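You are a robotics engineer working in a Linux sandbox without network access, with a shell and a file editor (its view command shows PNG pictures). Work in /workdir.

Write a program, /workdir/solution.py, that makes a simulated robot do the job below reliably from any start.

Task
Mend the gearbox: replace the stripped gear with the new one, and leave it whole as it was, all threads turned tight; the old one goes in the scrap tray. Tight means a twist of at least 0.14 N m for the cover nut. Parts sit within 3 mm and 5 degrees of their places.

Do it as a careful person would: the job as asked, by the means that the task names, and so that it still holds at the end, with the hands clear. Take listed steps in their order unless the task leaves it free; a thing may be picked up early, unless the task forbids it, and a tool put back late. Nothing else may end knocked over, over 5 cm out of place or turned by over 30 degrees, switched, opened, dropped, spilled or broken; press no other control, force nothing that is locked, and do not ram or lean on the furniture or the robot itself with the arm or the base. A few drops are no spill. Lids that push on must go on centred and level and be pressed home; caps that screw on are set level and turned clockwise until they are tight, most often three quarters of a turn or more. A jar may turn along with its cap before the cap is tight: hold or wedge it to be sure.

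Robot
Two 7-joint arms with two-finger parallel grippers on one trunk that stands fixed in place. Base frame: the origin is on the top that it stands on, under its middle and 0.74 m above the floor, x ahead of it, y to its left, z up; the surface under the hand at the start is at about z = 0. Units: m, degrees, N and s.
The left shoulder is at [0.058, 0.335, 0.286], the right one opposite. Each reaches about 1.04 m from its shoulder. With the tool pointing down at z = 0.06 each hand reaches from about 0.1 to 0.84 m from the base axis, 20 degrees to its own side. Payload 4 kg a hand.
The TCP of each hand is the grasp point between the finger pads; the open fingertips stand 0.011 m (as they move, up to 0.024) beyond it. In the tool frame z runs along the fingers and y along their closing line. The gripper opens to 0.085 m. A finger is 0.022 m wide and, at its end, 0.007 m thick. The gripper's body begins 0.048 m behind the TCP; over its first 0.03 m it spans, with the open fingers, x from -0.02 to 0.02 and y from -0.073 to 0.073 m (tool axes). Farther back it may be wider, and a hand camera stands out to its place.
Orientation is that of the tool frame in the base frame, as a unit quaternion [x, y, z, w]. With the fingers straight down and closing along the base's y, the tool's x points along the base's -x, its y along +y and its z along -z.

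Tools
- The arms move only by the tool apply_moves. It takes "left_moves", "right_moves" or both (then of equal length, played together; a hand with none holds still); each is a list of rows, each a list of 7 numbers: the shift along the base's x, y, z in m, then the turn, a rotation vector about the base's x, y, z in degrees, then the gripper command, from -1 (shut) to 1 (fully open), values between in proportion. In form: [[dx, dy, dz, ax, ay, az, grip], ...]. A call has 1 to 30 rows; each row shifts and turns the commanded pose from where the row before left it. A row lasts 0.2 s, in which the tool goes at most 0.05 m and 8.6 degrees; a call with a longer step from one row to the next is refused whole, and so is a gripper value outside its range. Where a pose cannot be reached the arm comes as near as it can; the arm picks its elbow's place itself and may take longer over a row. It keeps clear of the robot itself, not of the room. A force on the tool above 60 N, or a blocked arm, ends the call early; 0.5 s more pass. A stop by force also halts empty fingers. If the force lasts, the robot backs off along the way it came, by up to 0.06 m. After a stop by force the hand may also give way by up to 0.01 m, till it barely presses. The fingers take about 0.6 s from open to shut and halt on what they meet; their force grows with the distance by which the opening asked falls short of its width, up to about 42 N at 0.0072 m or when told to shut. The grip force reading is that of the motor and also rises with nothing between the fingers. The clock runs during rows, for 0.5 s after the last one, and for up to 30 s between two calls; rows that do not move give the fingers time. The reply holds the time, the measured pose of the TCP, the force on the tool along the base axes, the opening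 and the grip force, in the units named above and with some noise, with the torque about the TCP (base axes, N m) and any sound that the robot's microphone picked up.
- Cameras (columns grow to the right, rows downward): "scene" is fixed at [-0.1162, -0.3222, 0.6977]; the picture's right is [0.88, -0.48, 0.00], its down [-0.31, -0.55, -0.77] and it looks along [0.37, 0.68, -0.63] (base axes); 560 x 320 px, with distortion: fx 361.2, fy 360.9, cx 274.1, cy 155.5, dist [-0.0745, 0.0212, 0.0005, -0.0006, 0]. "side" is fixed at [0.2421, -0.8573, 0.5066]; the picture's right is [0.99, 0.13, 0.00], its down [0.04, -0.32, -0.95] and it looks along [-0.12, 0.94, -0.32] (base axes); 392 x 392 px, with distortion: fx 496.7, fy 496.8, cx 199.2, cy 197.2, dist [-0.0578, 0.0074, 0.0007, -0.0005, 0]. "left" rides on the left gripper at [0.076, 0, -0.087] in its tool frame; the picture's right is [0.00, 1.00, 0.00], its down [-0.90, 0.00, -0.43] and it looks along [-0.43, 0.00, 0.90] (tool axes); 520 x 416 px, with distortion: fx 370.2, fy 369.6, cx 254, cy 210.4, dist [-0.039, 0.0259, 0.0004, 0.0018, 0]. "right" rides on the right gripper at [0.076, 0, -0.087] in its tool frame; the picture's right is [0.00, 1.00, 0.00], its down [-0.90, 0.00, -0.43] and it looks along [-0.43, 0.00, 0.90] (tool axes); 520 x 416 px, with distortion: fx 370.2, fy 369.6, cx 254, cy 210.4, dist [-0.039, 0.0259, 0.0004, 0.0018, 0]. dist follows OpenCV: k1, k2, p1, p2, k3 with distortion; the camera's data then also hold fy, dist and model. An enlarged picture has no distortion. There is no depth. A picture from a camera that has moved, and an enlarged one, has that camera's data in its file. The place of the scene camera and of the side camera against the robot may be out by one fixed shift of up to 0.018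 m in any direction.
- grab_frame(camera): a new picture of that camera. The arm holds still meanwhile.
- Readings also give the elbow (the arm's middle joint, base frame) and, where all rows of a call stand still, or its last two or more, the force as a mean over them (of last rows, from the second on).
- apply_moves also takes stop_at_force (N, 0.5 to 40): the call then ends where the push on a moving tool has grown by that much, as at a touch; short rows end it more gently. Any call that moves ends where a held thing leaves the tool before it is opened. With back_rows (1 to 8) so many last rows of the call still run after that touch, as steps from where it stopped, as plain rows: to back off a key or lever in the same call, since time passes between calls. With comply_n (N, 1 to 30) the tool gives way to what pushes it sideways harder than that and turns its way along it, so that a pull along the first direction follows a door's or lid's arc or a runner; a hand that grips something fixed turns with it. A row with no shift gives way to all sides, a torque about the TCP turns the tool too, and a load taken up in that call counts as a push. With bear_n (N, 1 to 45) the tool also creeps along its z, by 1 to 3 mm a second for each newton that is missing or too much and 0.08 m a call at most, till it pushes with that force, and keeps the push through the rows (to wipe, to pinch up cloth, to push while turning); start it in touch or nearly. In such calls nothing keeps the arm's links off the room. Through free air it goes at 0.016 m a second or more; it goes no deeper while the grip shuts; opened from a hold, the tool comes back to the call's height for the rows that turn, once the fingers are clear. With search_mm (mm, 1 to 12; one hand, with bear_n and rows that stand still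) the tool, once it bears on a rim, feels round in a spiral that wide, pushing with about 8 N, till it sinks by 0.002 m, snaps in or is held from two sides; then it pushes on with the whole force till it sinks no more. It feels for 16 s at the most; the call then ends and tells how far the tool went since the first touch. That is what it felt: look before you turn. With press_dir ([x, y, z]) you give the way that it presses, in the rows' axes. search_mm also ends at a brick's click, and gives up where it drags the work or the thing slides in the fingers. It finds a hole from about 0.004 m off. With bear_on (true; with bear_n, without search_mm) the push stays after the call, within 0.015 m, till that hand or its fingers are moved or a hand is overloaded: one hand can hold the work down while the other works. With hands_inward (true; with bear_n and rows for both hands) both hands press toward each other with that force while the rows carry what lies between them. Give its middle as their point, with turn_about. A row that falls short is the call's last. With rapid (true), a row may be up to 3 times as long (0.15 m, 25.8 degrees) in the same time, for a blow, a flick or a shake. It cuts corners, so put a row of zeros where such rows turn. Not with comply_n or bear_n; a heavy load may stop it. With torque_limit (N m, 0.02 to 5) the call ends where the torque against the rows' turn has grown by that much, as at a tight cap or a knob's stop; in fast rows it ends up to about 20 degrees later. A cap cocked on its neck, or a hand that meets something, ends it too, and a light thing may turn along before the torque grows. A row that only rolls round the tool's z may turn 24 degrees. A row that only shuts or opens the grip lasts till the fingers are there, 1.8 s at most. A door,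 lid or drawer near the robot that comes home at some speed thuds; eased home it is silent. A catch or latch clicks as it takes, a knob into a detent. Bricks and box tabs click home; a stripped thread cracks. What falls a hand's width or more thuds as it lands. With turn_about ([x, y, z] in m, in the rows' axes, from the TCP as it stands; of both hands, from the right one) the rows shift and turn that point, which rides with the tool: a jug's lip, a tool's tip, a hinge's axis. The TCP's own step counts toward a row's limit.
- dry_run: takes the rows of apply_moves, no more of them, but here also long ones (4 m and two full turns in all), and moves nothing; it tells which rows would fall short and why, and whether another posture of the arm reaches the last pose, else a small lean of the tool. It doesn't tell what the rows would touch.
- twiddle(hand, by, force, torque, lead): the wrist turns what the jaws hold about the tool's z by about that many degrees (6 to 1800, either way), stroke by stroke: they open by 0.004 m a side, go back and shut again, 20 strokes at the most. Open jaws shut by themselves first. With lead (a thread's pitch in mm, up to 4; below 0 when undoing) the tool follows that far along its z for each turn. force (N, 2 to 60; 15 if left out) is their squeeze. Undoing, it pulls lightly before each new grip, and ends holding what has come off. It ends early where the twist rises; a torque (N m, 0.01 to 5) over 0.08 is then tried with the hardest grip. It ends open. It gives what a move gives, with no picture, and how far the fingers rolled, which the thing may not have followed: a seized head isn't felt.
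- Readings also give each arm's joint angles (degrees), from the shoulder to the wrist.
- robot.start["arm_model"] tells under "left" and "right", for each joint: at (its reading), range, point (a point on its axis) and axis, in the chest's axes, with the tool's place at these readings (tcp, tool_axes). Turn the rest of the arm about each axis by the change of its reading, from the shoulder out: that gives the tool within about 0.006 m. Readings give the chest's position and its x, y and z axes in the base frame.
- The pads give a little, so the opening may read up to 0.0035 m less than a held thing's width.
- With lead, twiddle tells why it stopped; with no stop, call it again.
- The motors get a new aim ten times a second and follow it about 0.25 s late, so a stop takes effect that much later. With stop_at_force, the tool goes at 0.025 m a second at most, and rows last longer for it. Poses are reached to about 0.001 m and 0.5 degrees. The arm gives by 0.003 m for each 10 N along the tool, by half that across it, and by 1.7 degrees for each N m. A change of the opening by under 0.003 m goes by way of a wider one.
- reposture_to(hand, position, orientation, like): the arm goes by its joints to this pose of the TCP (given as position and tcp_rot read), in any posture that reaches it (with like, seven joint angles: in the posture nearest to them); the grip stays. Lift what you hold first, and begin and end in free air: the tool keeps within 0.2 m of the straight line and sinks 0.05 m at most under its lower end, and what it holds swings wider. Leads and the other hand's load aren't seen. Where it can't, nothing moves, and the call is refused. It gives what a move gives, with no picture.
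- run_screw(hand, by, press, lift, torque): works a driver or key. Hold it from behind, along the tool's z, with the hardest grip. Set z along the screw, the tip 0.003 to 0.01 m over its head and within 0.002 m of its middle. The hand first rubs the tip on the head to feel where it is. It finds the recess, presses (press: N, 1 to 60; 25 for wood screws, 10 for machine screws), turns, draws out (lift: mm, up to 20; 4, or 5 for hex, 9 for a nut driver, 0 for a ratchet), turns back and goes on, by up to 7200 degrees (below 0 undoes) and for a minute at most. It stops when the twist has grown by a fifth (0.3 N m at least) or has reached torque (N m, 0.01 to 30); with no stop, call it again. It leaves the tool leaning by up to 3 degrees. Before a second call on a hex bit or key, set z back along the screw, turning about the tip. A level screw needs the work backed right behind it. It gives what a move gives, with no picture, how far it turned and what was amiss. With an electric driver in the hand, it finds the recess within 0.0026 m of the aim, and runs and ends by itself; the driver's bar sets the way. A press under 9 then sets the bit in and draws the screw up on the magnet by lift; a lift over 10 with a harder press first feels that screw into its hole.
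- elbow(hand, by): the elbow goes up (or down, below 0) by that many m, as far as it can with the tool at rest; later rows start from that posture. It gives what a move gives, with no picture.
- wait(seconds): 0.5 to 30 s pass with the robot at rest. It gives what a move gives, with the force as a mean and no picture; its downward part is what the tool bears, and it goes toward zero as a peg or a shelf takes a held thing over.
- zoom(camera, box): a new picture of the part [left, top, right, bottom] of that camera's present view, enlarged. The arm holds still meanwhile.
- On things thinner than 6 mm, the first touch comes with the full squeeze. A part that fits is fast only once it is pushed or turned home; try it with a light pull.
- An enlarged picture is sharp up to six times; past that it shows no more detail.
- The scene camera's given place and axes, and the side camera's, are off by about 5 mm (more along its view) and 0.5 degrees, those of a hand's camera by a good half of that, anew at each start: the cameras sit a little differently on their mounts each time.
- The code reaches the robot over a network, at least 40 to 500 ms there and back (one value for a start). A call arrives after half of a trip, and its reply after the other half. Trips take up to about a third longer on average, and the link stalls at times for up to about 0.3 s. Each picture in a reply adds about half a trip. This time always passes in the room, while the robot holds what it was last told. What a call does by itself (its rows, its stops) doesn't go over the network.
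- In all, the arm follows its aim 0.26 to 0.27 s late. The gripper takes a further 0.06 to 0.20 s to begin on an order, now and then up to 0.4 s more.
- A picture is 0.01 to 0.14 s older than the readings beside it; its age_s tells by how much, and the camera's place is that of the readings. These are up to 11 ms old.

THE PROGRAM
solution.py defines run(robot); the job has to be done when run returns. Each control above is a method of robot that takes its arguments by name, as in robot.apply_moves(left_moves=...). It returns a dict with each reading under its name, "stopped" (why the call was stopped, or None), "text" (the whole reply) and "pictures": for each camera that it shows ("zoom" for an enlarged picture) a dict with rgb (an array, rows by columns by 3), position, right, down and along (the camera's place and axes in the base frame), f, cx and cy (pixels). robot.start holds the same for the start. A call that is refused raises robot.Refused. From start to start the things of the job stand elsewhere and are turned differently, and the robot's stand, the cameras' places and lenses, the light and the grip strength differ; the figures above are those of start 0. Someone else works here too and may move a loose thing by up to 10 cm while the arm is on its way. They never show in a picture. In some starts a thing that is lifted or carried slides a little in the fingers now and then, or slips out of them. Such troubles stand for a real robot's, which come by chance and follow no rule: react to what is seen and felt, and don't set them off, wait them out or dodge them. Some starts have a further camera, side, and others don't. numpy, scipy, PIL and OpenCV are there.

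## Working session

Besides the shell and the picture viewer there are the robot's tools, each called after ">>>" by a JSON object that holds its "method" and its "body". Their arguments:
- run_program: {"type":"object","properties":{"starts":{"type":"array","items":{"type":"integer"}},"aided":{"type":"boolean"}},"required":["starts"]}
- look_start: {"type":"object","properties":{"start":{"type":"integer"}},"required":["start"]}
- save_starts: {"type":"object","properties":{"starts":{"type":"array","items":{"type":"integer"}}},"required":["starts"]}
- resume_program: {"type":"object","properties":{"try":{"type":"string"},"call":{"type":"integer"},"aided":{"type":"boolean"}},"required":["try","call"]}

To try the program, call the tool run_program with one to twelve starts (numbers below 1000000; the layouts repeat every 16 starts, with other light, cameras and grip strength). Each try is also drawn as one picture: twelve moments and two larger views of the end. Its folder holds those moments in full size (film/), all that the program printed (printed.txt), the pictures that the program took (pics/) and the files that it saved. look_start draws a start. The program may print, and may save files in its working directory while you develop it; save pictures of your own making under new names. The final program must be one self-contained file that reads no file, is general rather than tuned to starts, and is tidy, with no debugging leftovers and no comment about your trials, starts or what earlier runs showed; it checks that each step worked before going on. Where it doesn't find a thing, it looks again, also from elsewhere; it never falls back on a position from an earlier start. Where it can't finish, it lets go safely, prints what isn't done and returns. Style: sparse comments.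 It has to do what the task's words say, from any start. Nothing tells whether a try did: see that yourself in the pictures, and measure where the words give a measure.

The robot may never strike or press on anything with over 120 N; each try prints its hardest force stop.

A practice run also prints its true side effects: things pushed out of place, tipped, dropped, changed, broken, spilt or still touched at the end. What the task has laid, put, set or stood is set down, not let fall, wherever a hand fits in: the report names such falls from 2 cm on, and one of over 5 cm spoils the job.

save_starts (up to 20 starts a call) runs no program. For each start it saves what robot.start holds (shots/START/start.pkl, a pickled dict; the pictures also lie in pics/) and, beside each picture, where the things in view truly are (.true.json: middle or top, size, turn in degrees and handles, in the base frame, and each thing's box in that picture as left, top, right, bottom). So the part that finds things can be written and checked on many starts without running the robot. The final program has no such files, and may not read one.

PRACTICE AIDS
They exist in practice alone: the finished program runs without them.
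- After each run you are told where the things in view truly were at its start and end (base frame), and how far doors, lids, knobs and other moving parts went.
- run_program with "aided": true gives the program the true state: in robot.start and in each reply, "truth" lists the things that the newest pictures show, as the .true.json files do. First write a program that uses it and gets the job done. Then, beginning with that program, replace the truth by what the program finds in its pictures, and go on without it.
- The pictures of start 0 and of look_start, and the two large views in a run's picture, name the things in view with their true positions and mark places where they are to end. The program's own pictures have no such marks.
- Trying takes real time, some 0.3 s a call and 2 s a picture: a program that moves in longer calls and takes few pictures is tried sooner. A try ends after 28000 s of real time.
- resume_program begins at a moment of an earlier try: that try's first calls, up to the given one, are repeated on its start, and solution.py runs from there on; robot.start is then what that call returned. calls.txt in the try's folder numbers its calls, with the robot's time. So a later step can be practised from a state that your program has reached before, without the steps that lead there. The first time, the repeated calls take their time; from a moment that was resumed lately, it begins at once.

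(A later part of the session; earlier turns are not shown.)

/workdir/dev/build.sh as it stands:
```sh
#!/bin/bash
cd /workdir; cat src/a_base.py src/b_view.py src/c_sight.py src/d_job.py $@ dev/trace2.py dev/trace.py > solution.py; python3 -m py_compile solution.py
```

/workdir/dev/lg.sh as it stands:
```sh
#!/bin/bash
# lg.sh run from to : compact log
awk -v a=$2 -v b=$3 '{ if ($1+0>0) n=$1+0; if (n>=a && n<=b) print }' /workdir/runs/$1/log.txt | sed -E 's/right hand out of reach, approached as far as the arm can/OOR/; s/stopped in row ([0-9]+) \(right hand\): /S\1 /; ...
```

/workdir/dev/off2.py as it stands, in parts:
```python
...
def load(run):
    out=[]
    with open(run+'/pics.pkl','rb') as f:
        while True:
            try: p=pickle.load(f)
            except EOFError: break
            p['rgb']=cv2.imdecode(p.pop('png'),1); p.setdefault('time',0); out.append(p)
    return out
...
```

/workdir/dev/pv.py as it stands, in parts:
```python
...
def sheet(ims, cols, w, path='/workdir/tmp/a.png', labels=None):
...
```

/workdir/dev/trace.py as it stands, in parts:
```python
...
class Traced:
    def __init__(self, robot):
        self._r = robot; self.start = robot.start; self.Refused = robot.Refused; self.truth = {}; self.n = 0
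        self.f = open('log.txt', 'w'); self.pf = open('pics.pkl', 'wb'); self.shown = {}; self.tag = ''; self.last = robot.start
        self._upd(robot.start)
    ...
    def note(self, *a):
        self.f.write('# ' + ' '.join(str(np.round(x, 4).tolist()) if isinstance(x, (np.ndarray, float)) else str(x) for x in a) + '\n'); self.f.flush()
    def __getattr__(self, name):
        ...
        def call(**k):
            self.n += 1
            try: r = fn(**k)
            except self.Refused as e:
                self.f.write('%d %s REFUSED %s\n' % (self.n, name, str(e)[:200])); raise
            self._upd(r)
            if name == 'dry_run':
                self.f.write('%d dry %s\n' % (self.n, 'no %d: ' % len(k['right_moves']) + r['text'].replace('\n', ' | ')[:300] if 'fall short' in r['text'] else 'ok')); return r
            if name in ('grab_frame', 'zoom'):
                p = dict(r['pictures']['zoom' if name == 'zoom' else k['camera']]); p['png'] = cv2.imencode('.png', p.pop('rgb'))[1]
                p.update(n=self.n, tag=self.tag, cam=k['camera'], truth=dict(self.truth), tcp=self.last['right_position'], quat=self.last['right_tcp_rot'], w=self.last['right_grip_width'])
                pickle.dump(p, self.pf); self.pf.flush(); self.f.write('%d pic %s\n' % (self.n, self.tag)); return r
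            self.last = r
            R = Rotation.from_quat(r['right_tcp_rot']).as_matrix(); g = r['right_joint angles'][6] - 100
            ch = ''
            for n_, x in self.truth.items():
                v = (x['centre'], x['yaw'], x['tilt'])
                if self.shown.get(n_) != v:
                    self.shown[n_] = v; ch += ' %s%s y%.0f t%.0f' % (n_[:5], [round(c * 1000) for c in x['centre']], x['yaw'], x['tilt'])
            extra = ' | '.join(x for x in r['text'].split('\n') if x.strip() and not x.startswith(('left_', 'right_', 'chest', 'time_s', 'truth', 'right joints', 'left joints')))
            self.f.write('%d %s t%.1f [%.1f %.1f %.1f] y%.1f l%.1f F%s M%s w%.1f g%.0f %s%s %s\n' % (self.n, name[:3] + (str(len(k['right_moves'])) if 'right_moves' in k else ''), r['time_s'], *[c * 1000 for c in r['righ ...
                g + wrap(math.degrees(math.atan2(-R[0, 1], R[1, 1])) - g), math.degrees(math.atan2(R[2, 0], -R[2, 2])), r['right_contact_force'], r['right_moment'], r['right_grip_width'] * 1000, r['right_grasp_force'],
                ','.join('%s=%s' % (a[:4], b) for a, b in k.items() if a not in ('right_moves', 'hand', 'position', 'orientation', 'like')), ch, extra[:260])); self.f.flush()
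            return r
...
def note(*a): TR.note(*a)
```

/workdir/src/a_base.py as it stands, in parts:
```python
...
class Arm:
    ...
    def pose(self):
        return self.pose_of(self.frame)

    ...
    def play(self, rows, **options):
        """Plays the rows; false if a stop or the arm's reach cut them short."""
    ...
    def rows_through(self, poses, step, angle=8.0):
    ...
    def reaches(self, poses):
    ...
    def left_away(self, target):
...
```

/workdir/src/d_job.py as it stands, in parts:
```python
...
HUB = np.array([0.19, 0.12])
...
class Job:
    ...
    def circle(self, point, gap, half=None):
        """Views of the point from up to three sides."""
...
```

```bash
cd /workdir; grep -n "TOPPLED\|TROUBLE" runs/044_start50/log.txt | head -8; awk '/TOPPLED/{n++} n==3' runs/044_start50/log.txt | head -90 | grep -v "dry ok" | cut -c1-230
```

```text
52:# TOPPLED [0.2388, 0.2671, 0.0508, -78.053, 27.3825, 0.0129]
138:# TOPPLED [0.2496, 0.1321, 0.0535, -117.1372, 27.2991, -0.1462]
234:# TOPPLED [0.262, 0.2792, 0.0515, -101.2651, 28.3266, -0.1725]
286:# TROUBLE the hand was stopped on its way
292:# TROUBLE the hand was stopped on its way
298:# TROUBLE the hand was stopped on its way
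304:# TROUBLE the hand was stopped on its way
311:# TROUBLE the hand was stopped on its way
# TOPPLED [0.262, 0.2792, 0.0515, -101.2651, 28.3266, -0.1725]
188 app3 t337.7 [261.6 279.3 112.1] y-101.4 l28.3 F[0.2, 0.6, -0.5] M[0.0, 0.02, -0.02] w40.5 g0  
# == find new gear
189 app1 t339.3 [261.9 279.5 111.9] y-101.3 l28.3 F[0.2, -0.1, -0.8] M[0.02, 0.02, -0.04] w84.9 g0  
191 app6 t342.0 [238.1 206.2 208.1] y-90.2 l0.3 F[-0.5, 0.4, -0.3] M[0.0, 0.01, 0.02] w84.9 g0  forme[213, -192, 20] y-88 t0 
192 pic around new gear
# lying 0.55 err [-0.3, -0.3, 0.5] t112/112
193 rep t345.8 [237.9 206.4 208.1] y-90.2 l0.2 F[-0.2, 0.4, 0.3] M[0.03, 0.0, 0.03] w84.9 g0  
195 app5 t348.2 [255.7 227.8 114.5] y-89.6 l-0.1 F[-0.9, 0.8, 0.1] M[-0.01, 0.0, 0.0] w84.9 g0  forme[125, -192, 20] y-90 t0 
196 pic inspect new gear
197 wai t350.3 [255.6 227.5 114.7] y-89.7 l-0.1 F[-0.3, 0.0, -0.4] M[0.02, -0.01, -0.01] w84.9 g0 seco=0.5 
198 pic inspect new gear
199 wai t353.2 [255.6 227.5 114.7] y-89.7 l-0.1 F[0.4, -0.1, -1.3] M[0.02, 0.0, 0.0] w84.9 g0 seco=1.5 
200 pic inspect new gear
# watch 0.64 err [-0.3, 0.1, 0.5] t112/112
# velocity [0.0005, 0.0063, 0.0] 0.60 0.60
202 app2 t357.3 [255.0 225.1 114.6] y-90.2 l-0.1 F[-0.6, 0.2, 0.4] M[-0.02, 0.0, -0.04] w84.9 g0  
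203 pic inspect new gear
205 app13 t361.9 [285.2 254.2 116.1] y-0.0 l0.0 F[-0.5, 0.8, 0.4] M[0.01, 0.03, -0.03] w84.9 g0  
206 pic inspect new gear
208 app24 t368.6 [224.9 254.8 114.2] y-180.5 l-0.2 F[0.7, -0.1, 0.0] M[-0.02, 0.0, 0.01] w84.9 g0  
209 pic inspect new gear
# inspect new gear 0.71 err [-0.2, 0.2, 0.5] t113/112
# == pick new gear
210 app1 t376.7 [225.2 254.7 113.9] y-180.3 l-0.2 F[0.7, 0.3, -0.5] M[-0.03, -0.02, 0.01] w22.2 g0  
212 app14 t380.9 [250.8 233.2 80.4] y-282.3 l-4.9 F[-0.2, 0.8, -0.1] M[-0.02, 0.01, -0.02] w22.2 g0  
213 app5 t382.8 [250.1 234.6 55.5] y-282.5 l-5.0 F[0.0, 0.5, 0.5] M[0.02, -0.02, 0.05] w22.2 g0 stop=4 
214 pic look new gear
# look new gear 0.69 err [-0.3, -0.3, 0.5] t113/112
215 app1 t384.6 [249.3 233.6 53.9] y-282.5 l-4.9 F[0.9, -0.3, 0.8] M[0.02, 0.03, 0.0] w22.2 g0  
216 app1 t385.8 [250.1 234.3 55.2] y-282.5 l-4.9 F[-0.1, -0.3, -0.4] M[-0.01, 0.0, 0.01] w22.2 g0  
217 app6 t387.8 [250.3 235.4 25.6] y-282.5 l-5.2 F[0.5, -1.4, 0.3] M[0.02, 0.04, 0.02] w22.2 g0 stop=4 
218 app1 t388.9 [250.1 235.8 26.4] y-282.5 l-5.2 F[-0.1, 0.4, 0.5] M[0.0, -0.01, -0.02] w22.2 g0  
219 app1 t390.0 [250.8 236.7 25.1] y-282.5 l-5.2 F[-0.5, 0.1, 0.5] M[0.05, -0.01, -0.02] w22.2 g0  
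220 app1 t391.3 [250.7 236.8 25.1] y-282.5 l-5.2 F[0.5, -0.1, -0.3] M[-0.03, 0.0, -0.02] w11.7 g36  new g[255, 255, 14] y-78 t112 
221 pic held new gear
# held new gear 0.51 err [-0.3, -0.5, 0.5] t113/112 change [0.1, -0.0, 0.0]
222 app2 t393.3 [250.6 237.0 31.5] y-282.4 l-5.4 F[0.0, 0.1, -0.4] M[0.03, 0.01, 0.02] w11.7 g36 stop=10 new g[255, 255, 20] y-78 t112 
223 app2 t394.8 [250.6 236.9 35.5] y-282.5 l-5.3 F[-0.3, -0.2, -0.1] M[-0.01, 0.01, 0.02] w11.7 g36 stop=5 new g[255, 255, 25] y-78 t112 
# == set down new gear
224 dry no 29: right hand would fall short: row 16, 17, 18, 19, 20, 21, 22, 23, 24, 25, 26, 27, 28, 29 (row 16: the arm would meet the robot's body; short by 0.002 m and 6.0 degrees; another posture of the arm reaches the last pos
225 dry no 27: right hand would fall short: row 19, 20, 21, 22, 23, 24, 25, 26, 27 (row 19: joint 4 at its end (1 is at the shoulder); short by 0.009 m and 10.0 degrees; another posture of the arm reaches the last pose)
226 dry no 24: right hand would fall short: row 14, 15, 16, 17, 18, 19, 20, 21, 22, 23, 24 (row 14: the arm would meet the robot's body; short by 0.0 m and 15.0 degrees; another posture of the arm reaches the last pose)
228 app30 t409.0 [205.8 146.2 163.5] y-111.8 l53.1 F[-0.3, 0.6, 0.3] M[0.0, 0.04, 0.03] w11.7 g36  new g[206, 146, 142] y-128 t53 forme[37, -192, 20] y-92 t0 
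229 app16 t415.9 [193.9 131.7 165.7] y-79.3 l64.1 F[0.1, -1.1, -1.5] M[0.15, 0.05, 0.03] w11.7 g36  new g[193, 135, 144] y-92 t42 the right upper arm leant on something, up to 129 N | hardest press of base, trunk or arm so far: 12
# TROUBLE the hand was stopped on its way
230 pic held new gear
# held new gear 0.46 err [0.2, -0.2, -0.5] t43/42 change [-0.0, -0.1, 1.7]
# == set down new gear
232 app8 t424.4 [169.3 117.0 153.9] y-73.9 l65.0 F[-0.2, 0.1, 0.3] M[-0.01, 0.0, 0.02] w11.7 g36  new g[169, 121, 132] y-88 t41 the right upper arm leant on something, up to 118 N | hardest press of base, trunk or arm so far: 127 
# TROUBLE the hand was stopped on its way
233 pic held new gear
# held new gear 0.49 err [-0.1, -0.5, -0.2] t42/41 change [0.0, -0.0, 0.0]
# == set down new gear
235 app7 t432.1 [157.9 110.4 145.7] y-70.4 l65.5 F[0.4, -0.1, 0.4] M[-0.03, 0.02, 0.0] w11.7 g36  new g[158, 115, 124] y-86 t41 the right upper arm leant on something, up to 113 N | hardest press of base, trunk or arm so far: 127 
# TROUBLE the hand was stopped on its way
236 pic held new gear
# held new gear 0.48 err [0.7, -0.7, -0.3] t41/41 change [0.1, -0.0, 0.0]
# == set down new gear
238 app5 t439.3 [144.8 102.4 136.8] y-66.7 l66.0 F[-0.9, 0.2, -0.8] M[0.11, 0.09, -0.02] w11.7 g36  new g[145, 107, 115] y-83 t40 the right upper arm leant on something, up to 115 N | hardest press of base, trunk or arm so far: 12
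# TROUBLE the hand was stopped on its way
239 app8 t441.9 [146.2 102.0 170.9] y-67.2 l65.9 F[-0.1, -0.2, -0.4] M[0.0, -0.01, 0.03] w11.7 g35 stop=10 new g[146, 107, 149] y-83 t40 hardest press of base, trunk or arm so far: 127 N | stops so far: 4
240 pic held new gear
# held new gear 0.53 err [0.1, -0.9, 0.0] t40/40 change [0.0, -0.0, 0.0]
# == set down new gear
242 app6 t450.4 [134.6 90.7 138.5] y-63.6 l67.1 F[0.5, 0.5, 0.5] M[0.01, 0.02, 0.03] w11.7 g36  new g[134, 96, 117] y-79 t40 the right upper arm leant on something, up to 171 N | hardest press of base, trunk or arm so far: 170 N |
# TROUBLE the hand was stopped on its way
243 app8 t453.0 [136.9 89.6 171.8] y-63.7 l66.8 F[0.0, -0.2, 0.2] M[0.03, 0.01, 0.02] w11.7 g36 stop=10 new g[136, 95, 150] y-79 t40 hardest press of base, trunk or arm so far: 170 N | stops so far: 5
244 pic held new gear
# held new gear 0.54 err [0.2, -1.1, 0.0] t39/40 change [0.0, -0.0, 0.0]
# == set down new gear
246 app5 t461.1 [129.6 82.5 135.4] y-62.2 l67.8 F[-1.5, 2.0, 1.5] M[-0.17, -0.14, -0.06] w11.7 g36  new g[128, 88, 114] y-77 t39 the right upper arm leant on something, up to 156 N | hardest press of base, trunk or arm so far: 170
# TROUBLE the hand was stopped on its way
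247 app8 t463.6 [131.5 81.8 168.2] y-62.5 l67.6 F[-0.7, 0.1, 0.3] M[0.02, 0.02, -0.02] w11.7 g36 stop=10 new g[130, 87, 147] y-77 t39 hardest press of base, trunk or arm so far: 170 N | stops so far: 6
248 pic held new gear
# held new gear 0.55 err [0.3, -0.7, -0.5] t38/39 change [0.1, -0.0, 0.0]
# == set down new gear
```

View /workdir/runs/044_start50/film.png

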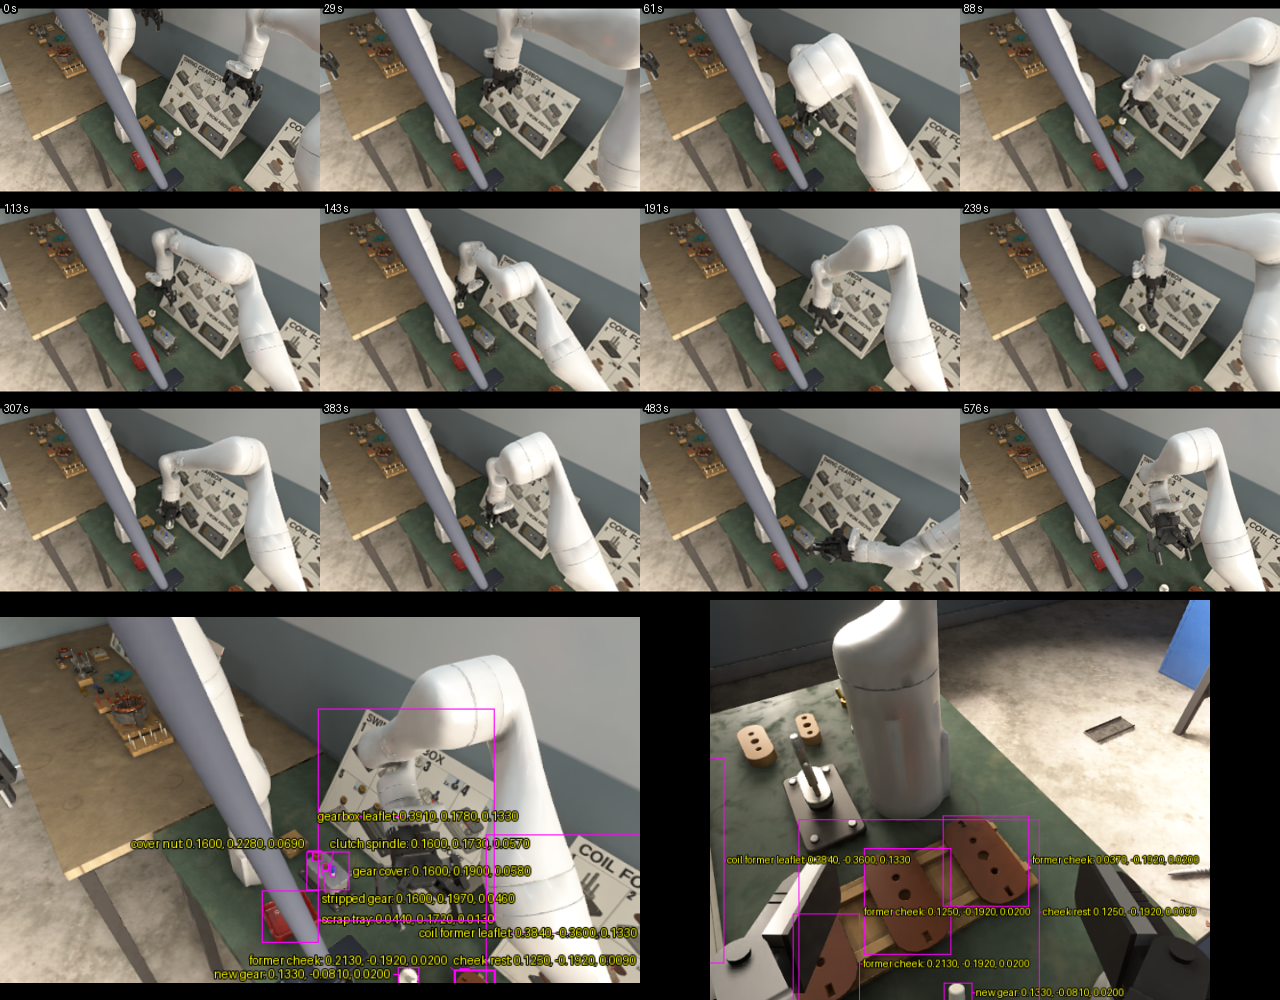

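```bash
cd /workdir; grep -l "leant on" runs/*/log.txt; grep -h "leant on" runs/*/log.txt | sed -E 's/F\[.*\] M\[.*\] w/ w/; s/[a-z ]{5}\[[^]]*\] y-?[0-9]+ t[0-9]+//g' | cut -c1-170 | head -30; python3 - <<'E'
import pickle
for n in (0,2,5):
    s=pickle.load(open(f'/workdir/shots/{n}/start.pkl','rb'))
    print(n, [k for k in s.keys()], s['right_elbow'], list(s['pictures']))
import numpy as np
m=s['arm_model']['right']
for k in m: print(k, np.round(m[k],3).tolist())
E
```

```text
runs/032_start18/log.txt
runs/032_start24/log.txt
runs/032_start27/log.txt
runs/035_start34/log.txt
runs/040_start43/log.txt
runs/044_start50/log.txt
1 rep t2.3 [376.2 7.4 375.1] y0.0 l0.0  w85.3 g0     nut[160, 228, 69] y-90 t0     the left wrist leant on something, up to 54 N | hardest press of base, trunk or arm so 
2 rep t3.6 [376.1 7.7 375.1] y0.0 l0.0  w85.3 g0  the left wrist leant on something, up to 60 N | hardest press of base, trunk or arm so far: 50 N | stops so far: 2 | sto
3 rep t8.6 [376.0 7.7 375.1] y0.0 l0.0  w85.3 g0  the left wrist leant on something, up to 5 N | hardest press of base, trunk or arm so far: 50 N | stops so far: 2
1 rep t2.2 [371.9 58.7 337.8] y0.0 l0.0  w85.3 g0     nut[160, 228, 69] y-90 t0     the left wrist leant on something, up to 59 N | hardest press of base, trunk or arm so
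2 rep t6.4 [371.7 59.0 337.8] y0.0 l0.0  w85.3 g0  the left wrist leant on something, up to 7 N | hardest press of base, trunk or arm so far: 55 N | stops so far: 1
1710 app1 t1124.2 [-26.1 239.2 165.1] y-194.5 l-0.2  w84.4 g0  the left upper arm leant on something, up to 8 N
392 app10 t589.4 [221.7 25.4 37.6] y-269.7 l-33.5  w27.3 g30 stop=4  the right upper arm leant on something, up to 9 N
393 app1 t590.2 [221.2 24.9 37.9] y-269.8 l-33.4  w27.3 g30   the right upper arm leant on something, up to 16 N
394 app1 t591.0 [218.8 25.9 37.9] y-269.7 l-33.4  w27.3 g30   the right upper arm leant on something, up to 16 N
395 app1 t591.8 [218.8 26.2 37.4] y-269.4 l-33.4  w27.3 g30  the right upper arm leant on something, up to 13 N
396 app1 t592.6 [218.8 26.5 37.1] y-269.3 l-33.4  w27.3 g29  the right upper arm leant on something, up to 20 N
397 app3 t594.9 [226.3 27.4 38.2] y-269.4 l-33.6  w27.3 g30 stop=3  the right upper arm leant on something, up to 115 N | hardest press of base, trunk or arm so far: 114 
366 app26 t588.5 [241.6 10.1 144.3] y-1.8 l-1.5  w85.2 g0  the right upper arm leant on something, up to 136 N | hardest press of base, trunk or arm so far: 133 N | stops
368 app4 t590.7 [284.3 17.2 206.2] y-0.2 l1.1  w85.2 g0  the right upper arm leant on something, up to 6 N | hardest press of base, trunk or arm so far: 133 N | stops so 
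229 app16 t415.9 [193.9 131.7 165.7] y-79.3 l64.1  w11.7 g36   the right upper arm leant on something, up to 129 N | hardest press of base, trunk or arm so far: 127 N | s
232 app8 t424.4 [169.3 117.0 153.9] y-73.9 l65.0  w11.7 g36   the right upper arm leant on something, up to 118 N | hardest press of base, trunk or arm so far: 127 N | st
235 app7 t432.1 [157.9 110.4 145.7] y-70.4 l65.5  w11.7 g36   the right upper arm leant on something, up to 113 N | hardest press of base, trunk or arm so far: 127 N | st
238 app5 t439.3 [144.8 102.4 136.8] y-66.7 l66.0  w11.7 g36   the right upper arm leant on something, up to 115 N | hardest press of base, trunk or arm so far: 127 N | st
242 app6 t450.4 [134.6 90.7 138.5] y-63.6 l67.1  w11.7 g36   the right upper arm leant on something, up to 171 N | hardest press of base, trunk or arm so far: 170 N | sto
246 app5 t461.1 [129.6 82.5 135.4] y-62.2 l67.8  w11.7 g36   the right upper arm leant on something, up to 156 N | hardest press of base, trunk or arm so far: 170 N | sto
250 app5 t471.7 [132.9 78.8 128.1] y-62.3 l67.8  w11.7 g36   the right upper arm leant on something, up to 174 N | hardest press of base, trunk or arm so far: 174 N | sto
254 app5 t483.1 [133.6 76.6 122.4] y-62.1 l67.5  w11.7 g36   the right upper arm leant on something, up to 191 N | hardest press of base, trunk or arm so far: 190 N | sto
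255 app8 t485.6 [135.6 75.3 155.7] y-62.7 l67.6  w11.7 g35 stop=10  the right upper arm leant on something, up to 7 N | hardest press of base, trunk or arm so far: 190 N 
258 app5 t494.3 [133.0 76.6 119.7] y-61.6 l67.7  w11.7 g36   the right upper arm leant on something, up to 194 N | hardest press of base, trunk or arm so far: 194 N | sto
259 app8 t496.8 [136.3 75.5 153.1] y-62.3 l67.9  w11.7 g36 stop=10  the right upper arm leant on something, up to 4 N | hardest press of base, trunk or arm so far: 194 N 
262 app4 t505.5 [129.2 75.9 102.8] y-61.9 l67.6  w11.7 g36   the right upper arm leant on something, up to 222 N | hardest press of base, trunk or arm so far: 222 N | sto
266 app4 t514.5 [122.9 79.6 99.5] y-60.7 l67.7  w11.7 g36    the right upper arm leant on something, up to 56 N | hardest press of base, trunk or arm so far: 222 N | stop
267 app3 t518.0 [124.5 77.9 93.9] y-60.3 l67.4  w11.7 g36 stop=4  the right upper arm leant on something, up to 115 N | hardest press of base, trunk or arm so far: 222 N 
274 app10 t532.1 [124.7 79.0 78.8] y-60.3 l67.7  w11.7 g36 stop=4  the right upper arm leant on something, up to 125 N | hardest press of base, trunk or arm so far: 222 N
0 ['stopped', 'text', 'time_s', 'left_position', 'left_tcp_rot', 'left_contact_force', 'left_moment', 'left_grip_width', 'left_grasp_force', 'left_joint angles', 'left_elbow', 'right_position', 'right_tcp_rot', 'right_contact_force', 'right_moment', 'right_grip_width', 'right_grasp_force', 'right_joint angles', 'right_elbow', 'chest position', 'chest axes', 'pictures', 'arm_model'] [0.1899, -0.1881, 0.6619] ['scene', 'right', 'left', 'side']
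2 ['stopped', 'text', 'time_s', 'left_position', 'left_tcp_rot', 'left_contact_force', 'left_moment', 'left_grip_width', 'left_grasp_force', 'left_joint angles', 'left_elbow', 'right_position', 'right_tcp_rot', 'right_contact_force', 'right_moment', 'right_grip_width', 'right_grasp_force', 'right_joint angles', 'right_elbow', 'chest position', 'chest axes', 'pictures', 'arm_model'] [0.1884, -0.1863, 0.6584] ['scene', 'right', 'left', 'side']
5 ['stopped', 'text', 'time_s', 'left_position', 'left_tcp_rot', 'left_contact_force', 'left_moment', 'left_grip_width', 'left_grasp_force', 'left_joint angles', 'left_elbow', 'right_position', 'right_tcp_rot', 'right_contact_force', 'right_moment', 'right_grip_width', 'right_grasp_force', 'right_joint angles', 'right_elbow', 'chest position', 'chest axes', 'pictures', 'arm_model'] [0.1762, -0.2109, 0.6717] ['scene', 'right', 'left', 'side']
at [48.02, 22.91, -0.76, 71.43, 0.3, 85.66, 131.26]
range [[-175.0, 175.0], [-126.0, 126.0], [-175.0, 175.0], [2.0, 145.0], [-175.0, 175.0], [-117.0, 117.0], [-175.0, 175.0]]
point [[0.06, -0.33, -0.128], [0.064, -0.334, 0.0], [0.124, -0.277, 0.194], [0.174, -0.212, 0.388], [0.306, -0.052, 0.372], [0.375, 0.028, 0.364], [0.375, 0.028, 0.196]]
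axis [[0.0, 0.0, 1.0], [-0.743, 0.669, 0.0], [-0.26, -0.289, -0.921], [-0.752, 0.66, 0.005], [-0.658, -0.75, 0.076], [-0.752, 0.659, 0.0], [0.0, 0.0, 1.0]]Traceback (most recent call last):
  File "<stdin>", line 7, in <module>
    return _wrapfunc(a, 'round', decimals=decimals, out=out)
    return _wrapit(obj, method, *args, **kwds)
    result = getattr(arr, method)(*args, **kwds)
numpy._core._exceptions._UFuncOutputCastingError: Cannot cast ufunc 'multiply' output from dtype('float64') to dtype('bool') with casting rule 'same_kind'
```

```bash
cd /workdir; python3 - <<'E'
s=open('dev/trace.py').read()
s=s.replace("""            self.f.write('%d %s t%.1f [%.1f %.1f %.1f] y%.1f l%.1f F%s""","""            ch = ' E%s' % [round(c * 100) for c in r['right_elbow']] + ch
            self.jf.write(repr((self.n, name, r['right_joint angles'], r['right_elbow'], r['right_position'], r['right_tcp_rot'], k.get('right_moves'))) + '\\n'); self.jf.flush()
            self.f.write('%d %s t%.1f [%.1f %.1f %.1f] y%.1f l%.1f F%s""")
s=s.replace("self.f = open('log.txt', 'w');","self.f = open('log.txt', 'w'); self.jf = open('joints.txt', 'w');")
open('dev/trace.py','w').write(s)
E
cat > dev/x6.py <<'E'

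def work(self):
    arm = self.arm
    arm.left_away(HUB + [0, 0.12])
    rng = np.random.default_rng(int(1e4 * TR.start['right_position'][0]))
    def lift():
        e = arm.reply['right_elbow']; arm.reply = arm.robot.elbow(hand='right', by=0.3); note('ELBOW', e, arm.reply['right_elbow'])
    def move(pose):
        if not arm.reaches([pose]): return
        rows = arm.rows_through([pose], 0.03)
        for k in range(0, len(rows), 5):
            if not arm.play(rows[k:k + 5]): return
            if arm.reply['right_elbow'][0] > 0.33 or arm.reply['right_elbow'][2] < 0.4:
                lift()
                if arm.reply['right_elbow'][0] > 0.33: return
    move(np.array([0.19, 0.12, 0.3, -180, 0, 0.]))
    for k in range(24):
        move(np.array([rng.uniform(0.1, 0.25), rng.uniform(-0.05, 0.25), rng.uniform(0.22, 0.26), rng.uniform(-285, 60), rng.choice([0, -35, 30, 65]), 0]))
        note('THERE')
        if k % 2: lift()
        move(np.array([0.19, 0.12, 0.25, arm.pose[3], 0, 0.]))
        note('HUB')
Job.work = work
E
dev/build.sh dev/x6.py
```

```text
(no output)
```

>>> {"method": "run_program", "body": {"starts": [50], "aided": true}}

```text
start 50: the program ran to its end; ended at 224 s after 163 calls; force stops 0; side effects: none; picture: runs/045_start50/film.png
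truly, at the start (base frame, m): new gear middle [0.241, 0.186, 0.024], turned 70.0 degrees; clutch spindle middle [0.16, 0.173, 0.057], turned -90.0 degrees; gear cover middle [0.16, 0.19, 0.058], turned -90.0 degrees; cover nut middle [0.16, 0.228, 0.069], turned -90.0 degrees; stripped gear middle [0.16, 0.197, 0.046], turned -90.0 degrees; gearbox leaflet middle [0.391, 0.178, 0.133], turned -90.0 degrees; former cheek middle [0.213, -0.192, 0.02], turned -88.0 degrees; former cheek middle [0.125, -0.192, 0.02], turned -90.0 degrees; cheek rest middle [0.125, -0.192, 0.009], turned -90.0 degrees; coil former leaflet middle [0.384, -0.36, 0.133], turned -90.0 degrees
truly, at the end (base frame, m): new gear middle [0.241, 0.186, 0.024], turned 70.0 degrees; clutch spindle middle [0.16, 0.173, 0.057], turned -90.0 degrees; gear cover middle [0.16, 0.19, 0.058], turned -90.0 degrees; cover nut middle [0.16, 0.228, 0.069], turned -90.0 degrees; stripped gear middle [0.16, 0.197, 0.046], turned -90.0 degrees; scrap tray top [0.044, 0.172, 0.004], turned -12.0 degrees; gearbox leaflet middle [0.391, 0.178, 0.133], turned -90.0 degrees; scrap tray middle [0.044, 0.172, 0.013], turned -12.0 degrees; gear block middle [0.17, 0.335, 0.009], turned -90.0 degrees; former cheek middle [0.213, -0.192, 0.02], turned -88.0 degrees; former cheek middle [0.125, -0.192, 0.02], turned -90.0 degrees; cheek rest middle [0.125, -0.192, 0.009], turned -90.0 degrees; former cheek middle [0.037, -0.192, 0.02], turned -92.0 degrees
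The gearbox is mended.
sim 223 s, real 174 s, 163 calls
```

```bash
cd /workdir; sed -E 's/F\[[^]]*\] M\[[^]]*\] w[0-9.]+ g[0-9]+//' runs/045_start50/log.txt | grep -v "dry ok" | cut -c1-130 | head -110
```

```text
1 rep t3.4 [375.4 24.4 273.6] y0.0 l0.0   E[18, -21, 67] new g[241, 186, 24] y70 t0 spind[160, 173, 57] y-90 t0 cover[160, 190, 58
2 rep t6.2 [375.4 24.5 273.5] y0.0 l0.0   E[18, -21, 67] 
3 rep t8.8 [375.4 24.4 273.5] y0.0 l0.0   E[18, -21, 67] 
5 app5 t11.2 [334.5 45.1 279.4] y-39.4 l-0.0   E[15, -20, 67] tray[44, 172, 13] y-12 t0 gear [170, 335, 9] y-90 t0 
6 app5 t13.1 [294.0 66.5 286.1] y-78.4 l0.0   E[12, -19, 68] 
7 app5 t15.1 [253.8 87.9 291.8] y-117.3 l0.0   E[10, -17, 67] forme[37, -192, 20] y-92 t0 
8 app5 t17.0 [213.4 108.1 296.9] y-156.7 l0.1   E[7, -17, 67] 
9 app3 t18.5 [189.6 121.3 301.3] y-180.3 l-0.1   E[5, -16, 67] 
11 app5 t20.9 [176.4 78.2 258.7] y-212.5 l-19.5   E[8, -20, 68] 
12 app4 t22.6 [164.7 43.8 223.4] y-238.6 l-34.8   E[8, -25, 70] 
# THERE
14 app5 t24.9 [189.2 119.2 251.1] y-238.6 l-0.2   E[1, -13, 65] 
# HUB
16 app5 t27.2 [178.8 112.0 247.4] y-198.8 l-0.2   E[4, -15, 66] 
17 app5 t29.1 [169.2 105.4 242.3] y-159.0 l-0.1   E[5, -16, 67] 
18 app5 t31.0 [158.3 99.2 237.8] y-119.5 l-0.0   E[6, -17, 68] 
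19 app5 t32.9 [147.5 91.7 233.3] y-80.0 l0.1   E[8, -18, 68] 
20 app5 t34.7 [137.0 84.2 228.8] y-40.7 l-0.1   E[8, -19, 68] 
21 app4 t36.5 [128.3 78.6 225.5] y-9.1 l-0.1   E[9, -20, 68] 
# THERE
22 elb t37.7 [128.3 78.6 225.3] y-9.2 l-0.1  by=0.3 E[10, -20, 68] right hand out of reach, approached as far as the arm can: row 
# ELBOW [0.0949, -0.2021, 0.6816] [0.0968, -0.1978, 0.6819]
24 app3 t39.5 [190.0 120.3 249.7] y-9.1 l0.2   E[12, -16, 67] 
# HUB
26 app5 t41.9 [194.8 87.0 243.8] y-49.0 l0.2   E[11, -19, 68] 
27 app5 t43.8 [200.0 54.2 238.1] y-89.2 l-0.1   E[9, -20, 69] 
28 app5 t45.7 [205.4 21.3 230.8] y-129.0 l0.2   E[8, -22, 69] 
29 app5 t47.6 [209.4 -11.6 226.1] y-168.9 l0.1   E[6, -24, 70] 
30 app4 t49.3 [214.1 -37.9 221.3] y-201.0 l-0.0   E[7, -26, 70] 
# THERE
32 app5 t51.5 [194.0 93.8 243.8] y-200.9 l-0.0   E[5, -16, 67] 
33 app1 t52.8 [189.4 120.1 249.6] y-201.0 l-0.1   E[5, -14, 66] 
# HUB
35 app5 t55.9 [193.5 123.5 255.1] y-166.7 l15.1   E[3, -17, 67] 
36 app5 t57.8 [196.3 126.2 259.3] y-132.6 l29.9   E[4, -25, 70] 
# THERE
37 elb t59.0 [196.4 126.3 260.2] y-132.7 l29.9  by=0.3 E[4, -25, 70] right hand out of reach, approached as far as the arm can: ro
# ELBOW [0.0419, -0.2481, 0.6961] [0.0419, -0.2481, 0.6961]
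39 app4 t61.1 [190.4 120.3 249.8] y-132.7 l0.2   E[8, -15, 67] 
# HUB
41 app5 t63.6 [177.8 104.2 246.3] y-93.5 l0.1   E[9, -18, 68] 
42 app5 t66.2 [163.7 89.0 243.6] y-54.1 l0.0   E[10, -19, 68] 
43 app5 t68.2 [150.9 73.1 241.1] y-15.1 l-0.2   E[11, -21, 68] 
44 app5 t70.1 [138.7 56.7 237.4] y24.0 l-0.2   E[12, -23, 69] 
45 app2 t71.3 [133.3 49.9 236.8] y39.7 l-0.1   E[12, -23, 69] 
# THERE
47 app4 t73.5 [189.8 119.1 250.1] y39.6 l0.2   E[15, -17, 67] 
# HUB
49 app5 t75.9 [190.2 149.3 246.8] y0.4 l8.0   E[17, -14, 65] 
50 app5 t77.8 [192.2 178.5 243.3] y-38.9 l15.7   E[16, -15, 65] forme[125, -192, 20] y-90 t0 
51 app5 t79.7 [194.7 207.5 239.3] y-77.7 l23.7   E[13, -17, 67] 
52 app4 t81.5 [194.4 231.0 237.1] y-109.1 l29.8   E[4, -16, 67] 
# THERE
53 elb t82.7 [194.4 230.9 237.0] y-109.0 l29.8  by=0.3 E[4, -16, 67] right hand out of reach, approached as far as the arm can: ro
# ELBOW [0.0422, -0.1614, 0.6723] [0.0422, -0.1614, 0.6723]
55 app4 t84.7 [189.2 120.3 250.2] y-109.0 l0.4   E[6, -15, 66] forme[37, -192, 20] y-92 t0 
# HUB
57 app5 t87.8 [119.8 22.3 247.6] y-135.5 l29.6   E[7, -33, 70] forme[213, -192, 20] y-88 t0 
# THERE
59 app5 t90.3 [189.1 119.3 251.2] y-135.7 l0.0   E[7, -15, 67] forme[37, -192, 20] y-92 t0 
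# HUB
61 app5 t92.7 [200.2 82.8 250.7] y-98.0 l0.2   E[9, -19, 68] 
62 app5 t94.7 [210.2 46.4 251.1] y-60.3 l-0.1   E[10, -22, 69] 
63 app2 t96.0 [214.3 32.3 251.9] y-45.0 l-0.1   E[10, -23, 69] 
# THERE
64 elb t97.2 [214.2 32.3 252.1] y-45.2 l-0.1  by=0.3 E[10, -23, 69] right hand out of reach, approached as far as the arm can: row
# ELBOW [0.1012, -0.2277, 0.6916] [0.1012, -0.2277, 0.6916]
66 app4 t99.5 [190.5 119.8 249.8] y-45.0 l0.3   E[10, -16, 67] 
# HUB
68 app5 t101.9 [144.4 105.5 228.6] y-69.8 l24.7   E[9, -25, 70] 
69 app1 t103.0 [135.9 103.1 224.9] y-74.6 l29.7   E[9, -27, 70] 
# THERE
71 app4 t105.4 [189.2 120.0 250.9] y-74.6 l0.3   E[8, -16, 67] 
# HUB
73 app5 t107.9 [146.3 79.7 233.0] y-36.4 l0.1   E[9, -19, 68] 
74 app4 t109.6 [113.0 47.0 218.2] y-5.8 l-0.1   E[9, -22, 69] forme[213, -192, 20] y-88 t0 
# THERE
75 elb t110.9 [113.0 47.3 218.0] y-6.1 l0.0  by=0.3 E[9, -22, 69] right hand out of reach, approached as far as the arm can: row 1
# ELBOW [0.0853, -0.2197, 0.6933] [0.0853, -0.2197, 0.6933]
77 app4 t113.1 [188.0 120.3 250.1] y-6.1 l0.1   E[11, -16, 67] forme[37, -192, 20] y-92 t0 
# HUB
79 app5 t115.4 [181.7 121.3 249.6] y-45.2 l-7.6   E[8, -14, 66] 
80 app5 t117.3 [175.8 120.2 248.7] y-84.1 l-14.8   E[7, -9, 63] 
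81 app5 t119.2 [168.5 119.1 248.3] y-123.0 l-21.8   E[9, -6, 60] 
82 app5 t121.2 [161.9 119.2 247.2] y-162.2 l-29.3   E[11, -7, 61] 
83 app4 t123.0 [156.5 118.7 246.5] y-193.4 l-35.3   E[11, -10, 64] 
# THERE
85 app5 t125.2 [190.2 120.2 249.5] y-193.1 l-0.0   E[2, -13, 65] 
# HUB
87 app5 t127.8 [225.9 181.2 231.8] y-219.6 l-24.8   E[10, -8, 63] forme[125, -192, 20] y-90 t0 
88 app2 t129.0 [240.8 205.3 224.6] y-230.3 l-35.0   E[12, -8, 62] forme[213, -192, 20] y-88 t0 
# THERE
89 elb t130.9 [240.8 205.8 225.2] y-230.6 l-35.2  by=0.3 E[16, -12, 64] right hand out of reach, approached as far as the arm can:
# ELBOW [0.1171, -0.0828, 0.6226] [0.1623, -0.1218, 0.637]
91 app5 t133.2 [189.6 120.7 249.9] y-230.6 l-0.0   E[5, -14, 66] forme[37, -192, 20] y-92 t0 
# HUB
93 app5 t135.6 [189.0 95.5 246.6] y-191.3 l0.1   E[7, -17, 67] 
94 app5 t137.5 [187.9 70.6 243.2] y-152.0 l0.3   E[9, -20, 69] 
95 app5 t139.4 [188.3 43.5 240.0] y-113.0 l0.3   E[9, -22, 69] 
96 app5 t141.3 [187.9 17.7 236.1] y-73.9 l0.1   E[10, -24, 70] 
97 app5 t143.4 [187.0 -7.0 232.6] y-34.8 l0.2   E[10, -27, 70] 
98 app5 t145.4 [185.4 -33.1 230.3] y4.1 l0.1   E[9, -29, 70] 
99 app2 t146.8 [185.7 -43.7 227.8] y19.8 l0.1   E[9, -29, 71] 
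# THERE
101 app5 t149.0 [190.4 94.0 245.8] y19.9 l0.2   E[13, -19, 68] 
102 app1 t150.2 [191.3 121.3 250.4] y19.9 l0.2   E[13, -17, 67] 
# HUB
104 app5 t152.5 [216.7 51.9 232.2] y42.2 l24.9   E[22, -14, 63] 
105 app1 t153.6 [221.5 38.1 227.9] y46.7 l29.8   E[23, -13, 61] 
# THERE
```

```bash
cd /workdir; sed -E 's/F\[[^]]*\] M\[[^]]*\] w[0-9.]+ g[0-9]+//' runs/045_start50/log.txt | grep -v "dry ok" | cut -c1-150 | tail -n +111; dev/lg.sh 040_start43 355 370 200; dev/lg.sh 035_start34 385 393 200
```

```text
106 elb t154.9 [221.3 38.1 227.7] y46.7 l29.9  by=0.3 E[23, -13, 61] right hand out of reach, approached as far as the arm can: row 1
# ELBOW [0.2326, -0.127, 0.612] [0.2326, -0.127, 0.612]
108 app4 t157.1 [189.5 119.5 249.3] y46.7 l-0.0   E[15, -17, 67] 
# HUB
109 dry no 23: right hand would fall short: row 19, 20, 21, 22, 23 (row 19: the arm would meet the robot's body; short by 0.001 m and 6.0 degrees; ano
# THERE
111 app1 t159.0 [189.9 120.3 250.8] y46.7 l-0.1   E[15, -17, 67] 
# HUB
112 dry no 27: right hand would fall short: row 20, 21, 22, 23, 24, 25, 26, 27 (row 20: joint 4 at its end (1 is at the shoulder); short by 0.004 m an
# THERE
113 elb t160.6 [189.5 119.4 250.1] y46.7 l-0.0  by=0.3 E[15, -17, 67] right hand out of reach, approached as far as the arm can: row 1
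# ELBOW [0.1484, -0.1733, 0.6674] [0.1484, -0.1733, 0.6674]
115 app1 t162.1 [189.9 120.4 250.2] y46.7 l-0.0   E[15, -17, 66] 
# HUB
116 dry no 19: right hand would fall short: row 16, 17, 18, 19 (row 16: joint 6 at its end (1 is at the shoulder); short by 0.006 m and 7.0 degrees; n
# THERE
118 app1 t164.0 [190.4 120.3 250.4] y46.8 l-0.2   E[15, -17, 67] 
# HUB
120 app5 t166.3 [167.4 40.6 251.6] y7.5 l0.2   E[11, -24, 69] 
121 app5 t168.2 [143.2 -41.3 254.2] y-31.6 l0.4   E[7, -32, 71] 
# THERE
122 elb t169.5 [143.7 -41.3 254.0] y-31.5 l0.4  by=0.3 E[7, -31, 71] right hand out of reach, approached as far as the arm can: row 1
# ELBOW [0.0733, -0.3161, 0.7062] [0.0726, -0.3128, 0.7059]
124 app5 t171.8 [179.4 93.7 249.4] y-31.5 l0.3   E[12, -19, 68] 
125 app1 t172.9 [188.3 121.3 248.8] y-31.5 l-0.1   E[13, -17, 67] 
# HUB
127 app5 t175.1 [221.8 221.6 247.4] y-4.7 l-28.8   E[7, -6, 61] 
128 app1 t176.4 [228.5 240.8 245.5] y0.6 l-34.8   E[6, -6, 60] 
# THERE
130 app5 t178.7 [190.6 119.4 249.1] y0.9 l-0.5   E[14, -17, 67] 
# HUB
132 app5 t181.0 [193.6 85.4 245.8] y-37.8 l6.9   E[13, -21, 68] 
133 app5 t182.9 [196.1 51.5 241.7] y-75.8 l13.8   E[10, -27, 70] 
134 app5 t184.9 [197.8 19.4 237.7] y-113.9 l20.6   E[7, -32, 71] 
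135 app5 t187.3 [199.8 -14.3 233.8] y-151.6 l27.6   E[7, -33, 71] 
136 app2 t188.6 [201.5 -26.8 232.7] y-166.9 l30.5   E[7, -30, 71] 
# THERE
137 elb t189.8 [201.5 -26.9 232.8] y-166.9 l30.5  by=0.3 E[7, -30, 71] right hand out of reach, approached as far as the arm can: row 1
# ELBOW [0.0708, -0.2994, 0.7053] [0.0725, -0.2989, 0.7096]
139 app5 t192.2 [190.0 120.9 247.9] y-167.0 l-0.2   E[14, -17, 66] 
# HUB
141 app5 t194.5 [189.1 138.0 252.1] y-206.3 l-0.0   E[13, -16, 66] 
142 app4 t196.2 [189.0 153.2 254.4] y-237.5 l-0.2   E[11, -14, 66] 
# THERE
144 app2 t198.0 [190.3 120.2 250.4] y-237.4 l0.1   E[11, -16, 67] 
# HUB
146 app5 t200.4 [177.1 96.7 247.5] y-201.1 l12.8   E[9, -17, 67] 
147 app5 t203.1 [163.4 74.4 245.3] y-165.1 l25.0   E[7, -22, 69] 
148 app2 t205.3 [157.2 65.0 242.6] y-150.5 l30.0   E[7, -26, 70] 
# THERE
149 elb t206.5 [157.3 65.0 242.7] y-150.6 l30.0  by=0.3 E[7, -26, 70] right hand out of reach, approached as far as the arm can: row 1
# ELBOW [0.0668, -0.2571, 0.7014] [0.0668, -0.2571, 0.7014]
151 app4 t208.6 [190.6 120.1 250.1] y-150.5 l0.0   E[16, -17, 67] 
# HUB
153 app5 t211.0 [176.7 132.3 227.6] y-150.2 l-34.9   E[25, -8, 56] 
# THERE
155 app5 t213.3 [190.1 119.9 249.3] y-150.5 l-0.1   E[15, -17, 67] 
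# HUB
157 app5 t215.5 [214.0 127.8 251.1] y-113.4 l-0.2   E[18, -17, 66] 
158 app5 t217.3 [238.0 134.0 252.1] y-76.4 l0.1   E[21, -17, 64] 
159 app1 t218.4 [241.9 135.6 252.2] y-68.9 l0.1   E[22, -17, 64] forme[125, -192, 20] y-90 t0 
# THERE
160 elb t220.6 [242.0 135.5 252.4] y-69.0 l-0.0  by=0.3 E[15, -15, 65] right hand out of reach, approached as far as the arm can: row 1
# ELBOW [0.2206, -0.167, 0.6385] [0.1527, -0.1537, 0.6533]
162 app2 t222.2 [189.6 120.1 251.4] y-69.0 l0.1   E[13, -17, 67] forme[37, -192, 20] y-92 t0 
# HUB
163 app1 t223.3 [189.1 119.6 251.2] y-69.0 l0.0   E[13, -17, 67] 
355 pic inspect new gear
356 pic inspect new gear
357 wai t573.9 [265.9 -19.4 138.7] y-90.2 l-0.0 F[0.2, 0.5, 0.3] M[0.02, -0.01, 0.01] w85.2 g0 seco=2 
358 pic inspect new gear
# rest area 5.5129
359 dry ok
360 app3 t576.6 [265.9 -19.2 137.5] y-90.1 l-0.2 F[-0.9, 0.4, 0.5] M[-0.01, 0.01, -0.02] w85.2 g0  
361 pic inspect new gear
362 dry ok
363 app14 t581.0 [235.9 10.7 136.9] y-180.0 l0.3 F[-0.5, 0.8, 0.6] M[-0.01, -0.03, 0.04] w85.2 g0  
364 pic inspect new gear
365 dry ok
366 app26 t588.5 [241.6 10.1 144.3] y-1.8 l-1.5 F[2.3, -1.8, 1.7] M[0.18, 0.22, 0.0] w85.2 g0  the right upper arm leant on something, up to 136 N | hardest press of base, trunk or arm so far: 133 N |
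# TROUBLE the hand was stopped on its way
# == find new gear
367 dry ok
368 app4 t590.7 [284.3 17.2 206.2] y-0.2 l1.1 F[0.7, 0.2, 0.2] M[-0.02, 0.0, 0.02] w85.2 g0  the right upper arm leant on something, up to 6 N | hardest press of base, trunk or arm so far: 133 N | 
369 pic around new gear
370 dry ok
385 app1 t573.0 [90.1 60.6 33.8] y-232.8 l-34.8 F[-0.6, -0.1, 0.5] M[0.0, 0.03, -0.01] w27.3 g30  spind[85, 53, 12] y-177 t104 
386 pic held spindle
# held spindle 0.75 err [0.7, -0.5, 0.7] t104/104 change [0.6, 0.0, 0.1]
387 app10 t575.9 [89.5 61.8 72.4] y-232.6 l-34.8 F[0.4, 0.0, 0.1] M[-0.02, -0.01, -0.02] w27.3 g30 stop=10 spind[84, 54, 50] y-177 t104 
# == put in cover
# == set down spindle
388 dry ok
389 app10 t585.2 [219.3 24.3 89.1] y-270.2 l-33.5 F[0.1, -0.2, -0.6] M[-0.02, 0.02, 0.0] w27.3 g30  spind[219, 21, 66] y95 t103 forme[37, -192, 20] y-92 t0 
390 app2 t586.2 [220.5 26.3 83.2] y-270.2 l-33.5 F[0.8, -0.3, -0.3] M[-0.01, 0.01, -0.02] w27.3 g30 stop=4 spind[221, 23, 59] y95 t103 
391 pic held spindle
# held spindle 0.76 err [0.4, -1.0, 1.3] t104/103 change [-0.1, 0.2, 0.6]
392 app10 t589.4 [221.7 25.4 37.6] y-269.7 l-33.5 F[0.4, 0.0, -0.9] M[-0.01, -0.01, 0.0] w27.3 g30 stop=4 spind[222, 22, 14] y94 t103 the right upper arm leant on something, up to 9 N
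393 app1 t590.2 [221.2 24.9 37.9] y-269.8 l-33.4 F[0.6, -0.2, -0.5] M[0.0, 0.02, 0.0] w27.3 g30  spind[221, 22, 14] y94 t103 the right upper arm leant on something, up to 16 N
```

```bash
cd /workdir; cat > dev/t22.py <<'E'
import pickle, numpy as np, cv2, sys
sys.path.insert(0,'/workdir/dev'); from pv import sheet
ims=[]
for n in (0,2,5,8,11,12):
    s=pickle.load(open(f'/workdir/shots/{n}/start.pkl','rb')); p=s['pictures']['scene']
    im=cv2.resize(p['rgb'],None,fx=2,fy=2); R=np.array([p['right'],p['down'],p['along']])
    K=np.array([[p['f'],0,p['cx']],[0,p.get('fy',p['f']),p['cy']],[0,0,1]])
    for x,c in ((0.45,(255,0,0)),(0.5,(0,255,0)),(0.55,(0,0,255))):
        P=np.array([[x,y,0] for y in np.linspace(-0.2,0.9,40)]); L=(P-p['position'])@R.T
        uv=cv2.projectPoints(L,np.zeros(3),np.zeros(3),K,np.array(p['dist']))[0][:,0]*2
        for u in uv: cv2.circle(im,(int(u[0]),int(u[1])),2,c,-1)
    ims.append(im[:, 320:]); print(n, s['left_position'], s['right_position'])
sheet(ims,3,600)
E
python3 dev/t22.py
```

```text
0 [0.4336, 0.6149, 0.2902] [0.3737, 0.0426, 0.245]
2 [0.4134, 0.5428, 0.3475] [0.3716, 0.0577, 0.2662]
5 [0.3872, 0.4932, 0.36] [0.3752, 0.0283, 0.3401]
8 [0.3653, 0.5095, 0.3656] [0.3712, 0.0599, 0.3055]
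11 [0.4205, 0.5994, 0.3303] [0.3705, 0.0655, 0.3354]
12 [0.3667, 0.4893, 0.375] [0.3762, 0.0004, 0.3522]
```

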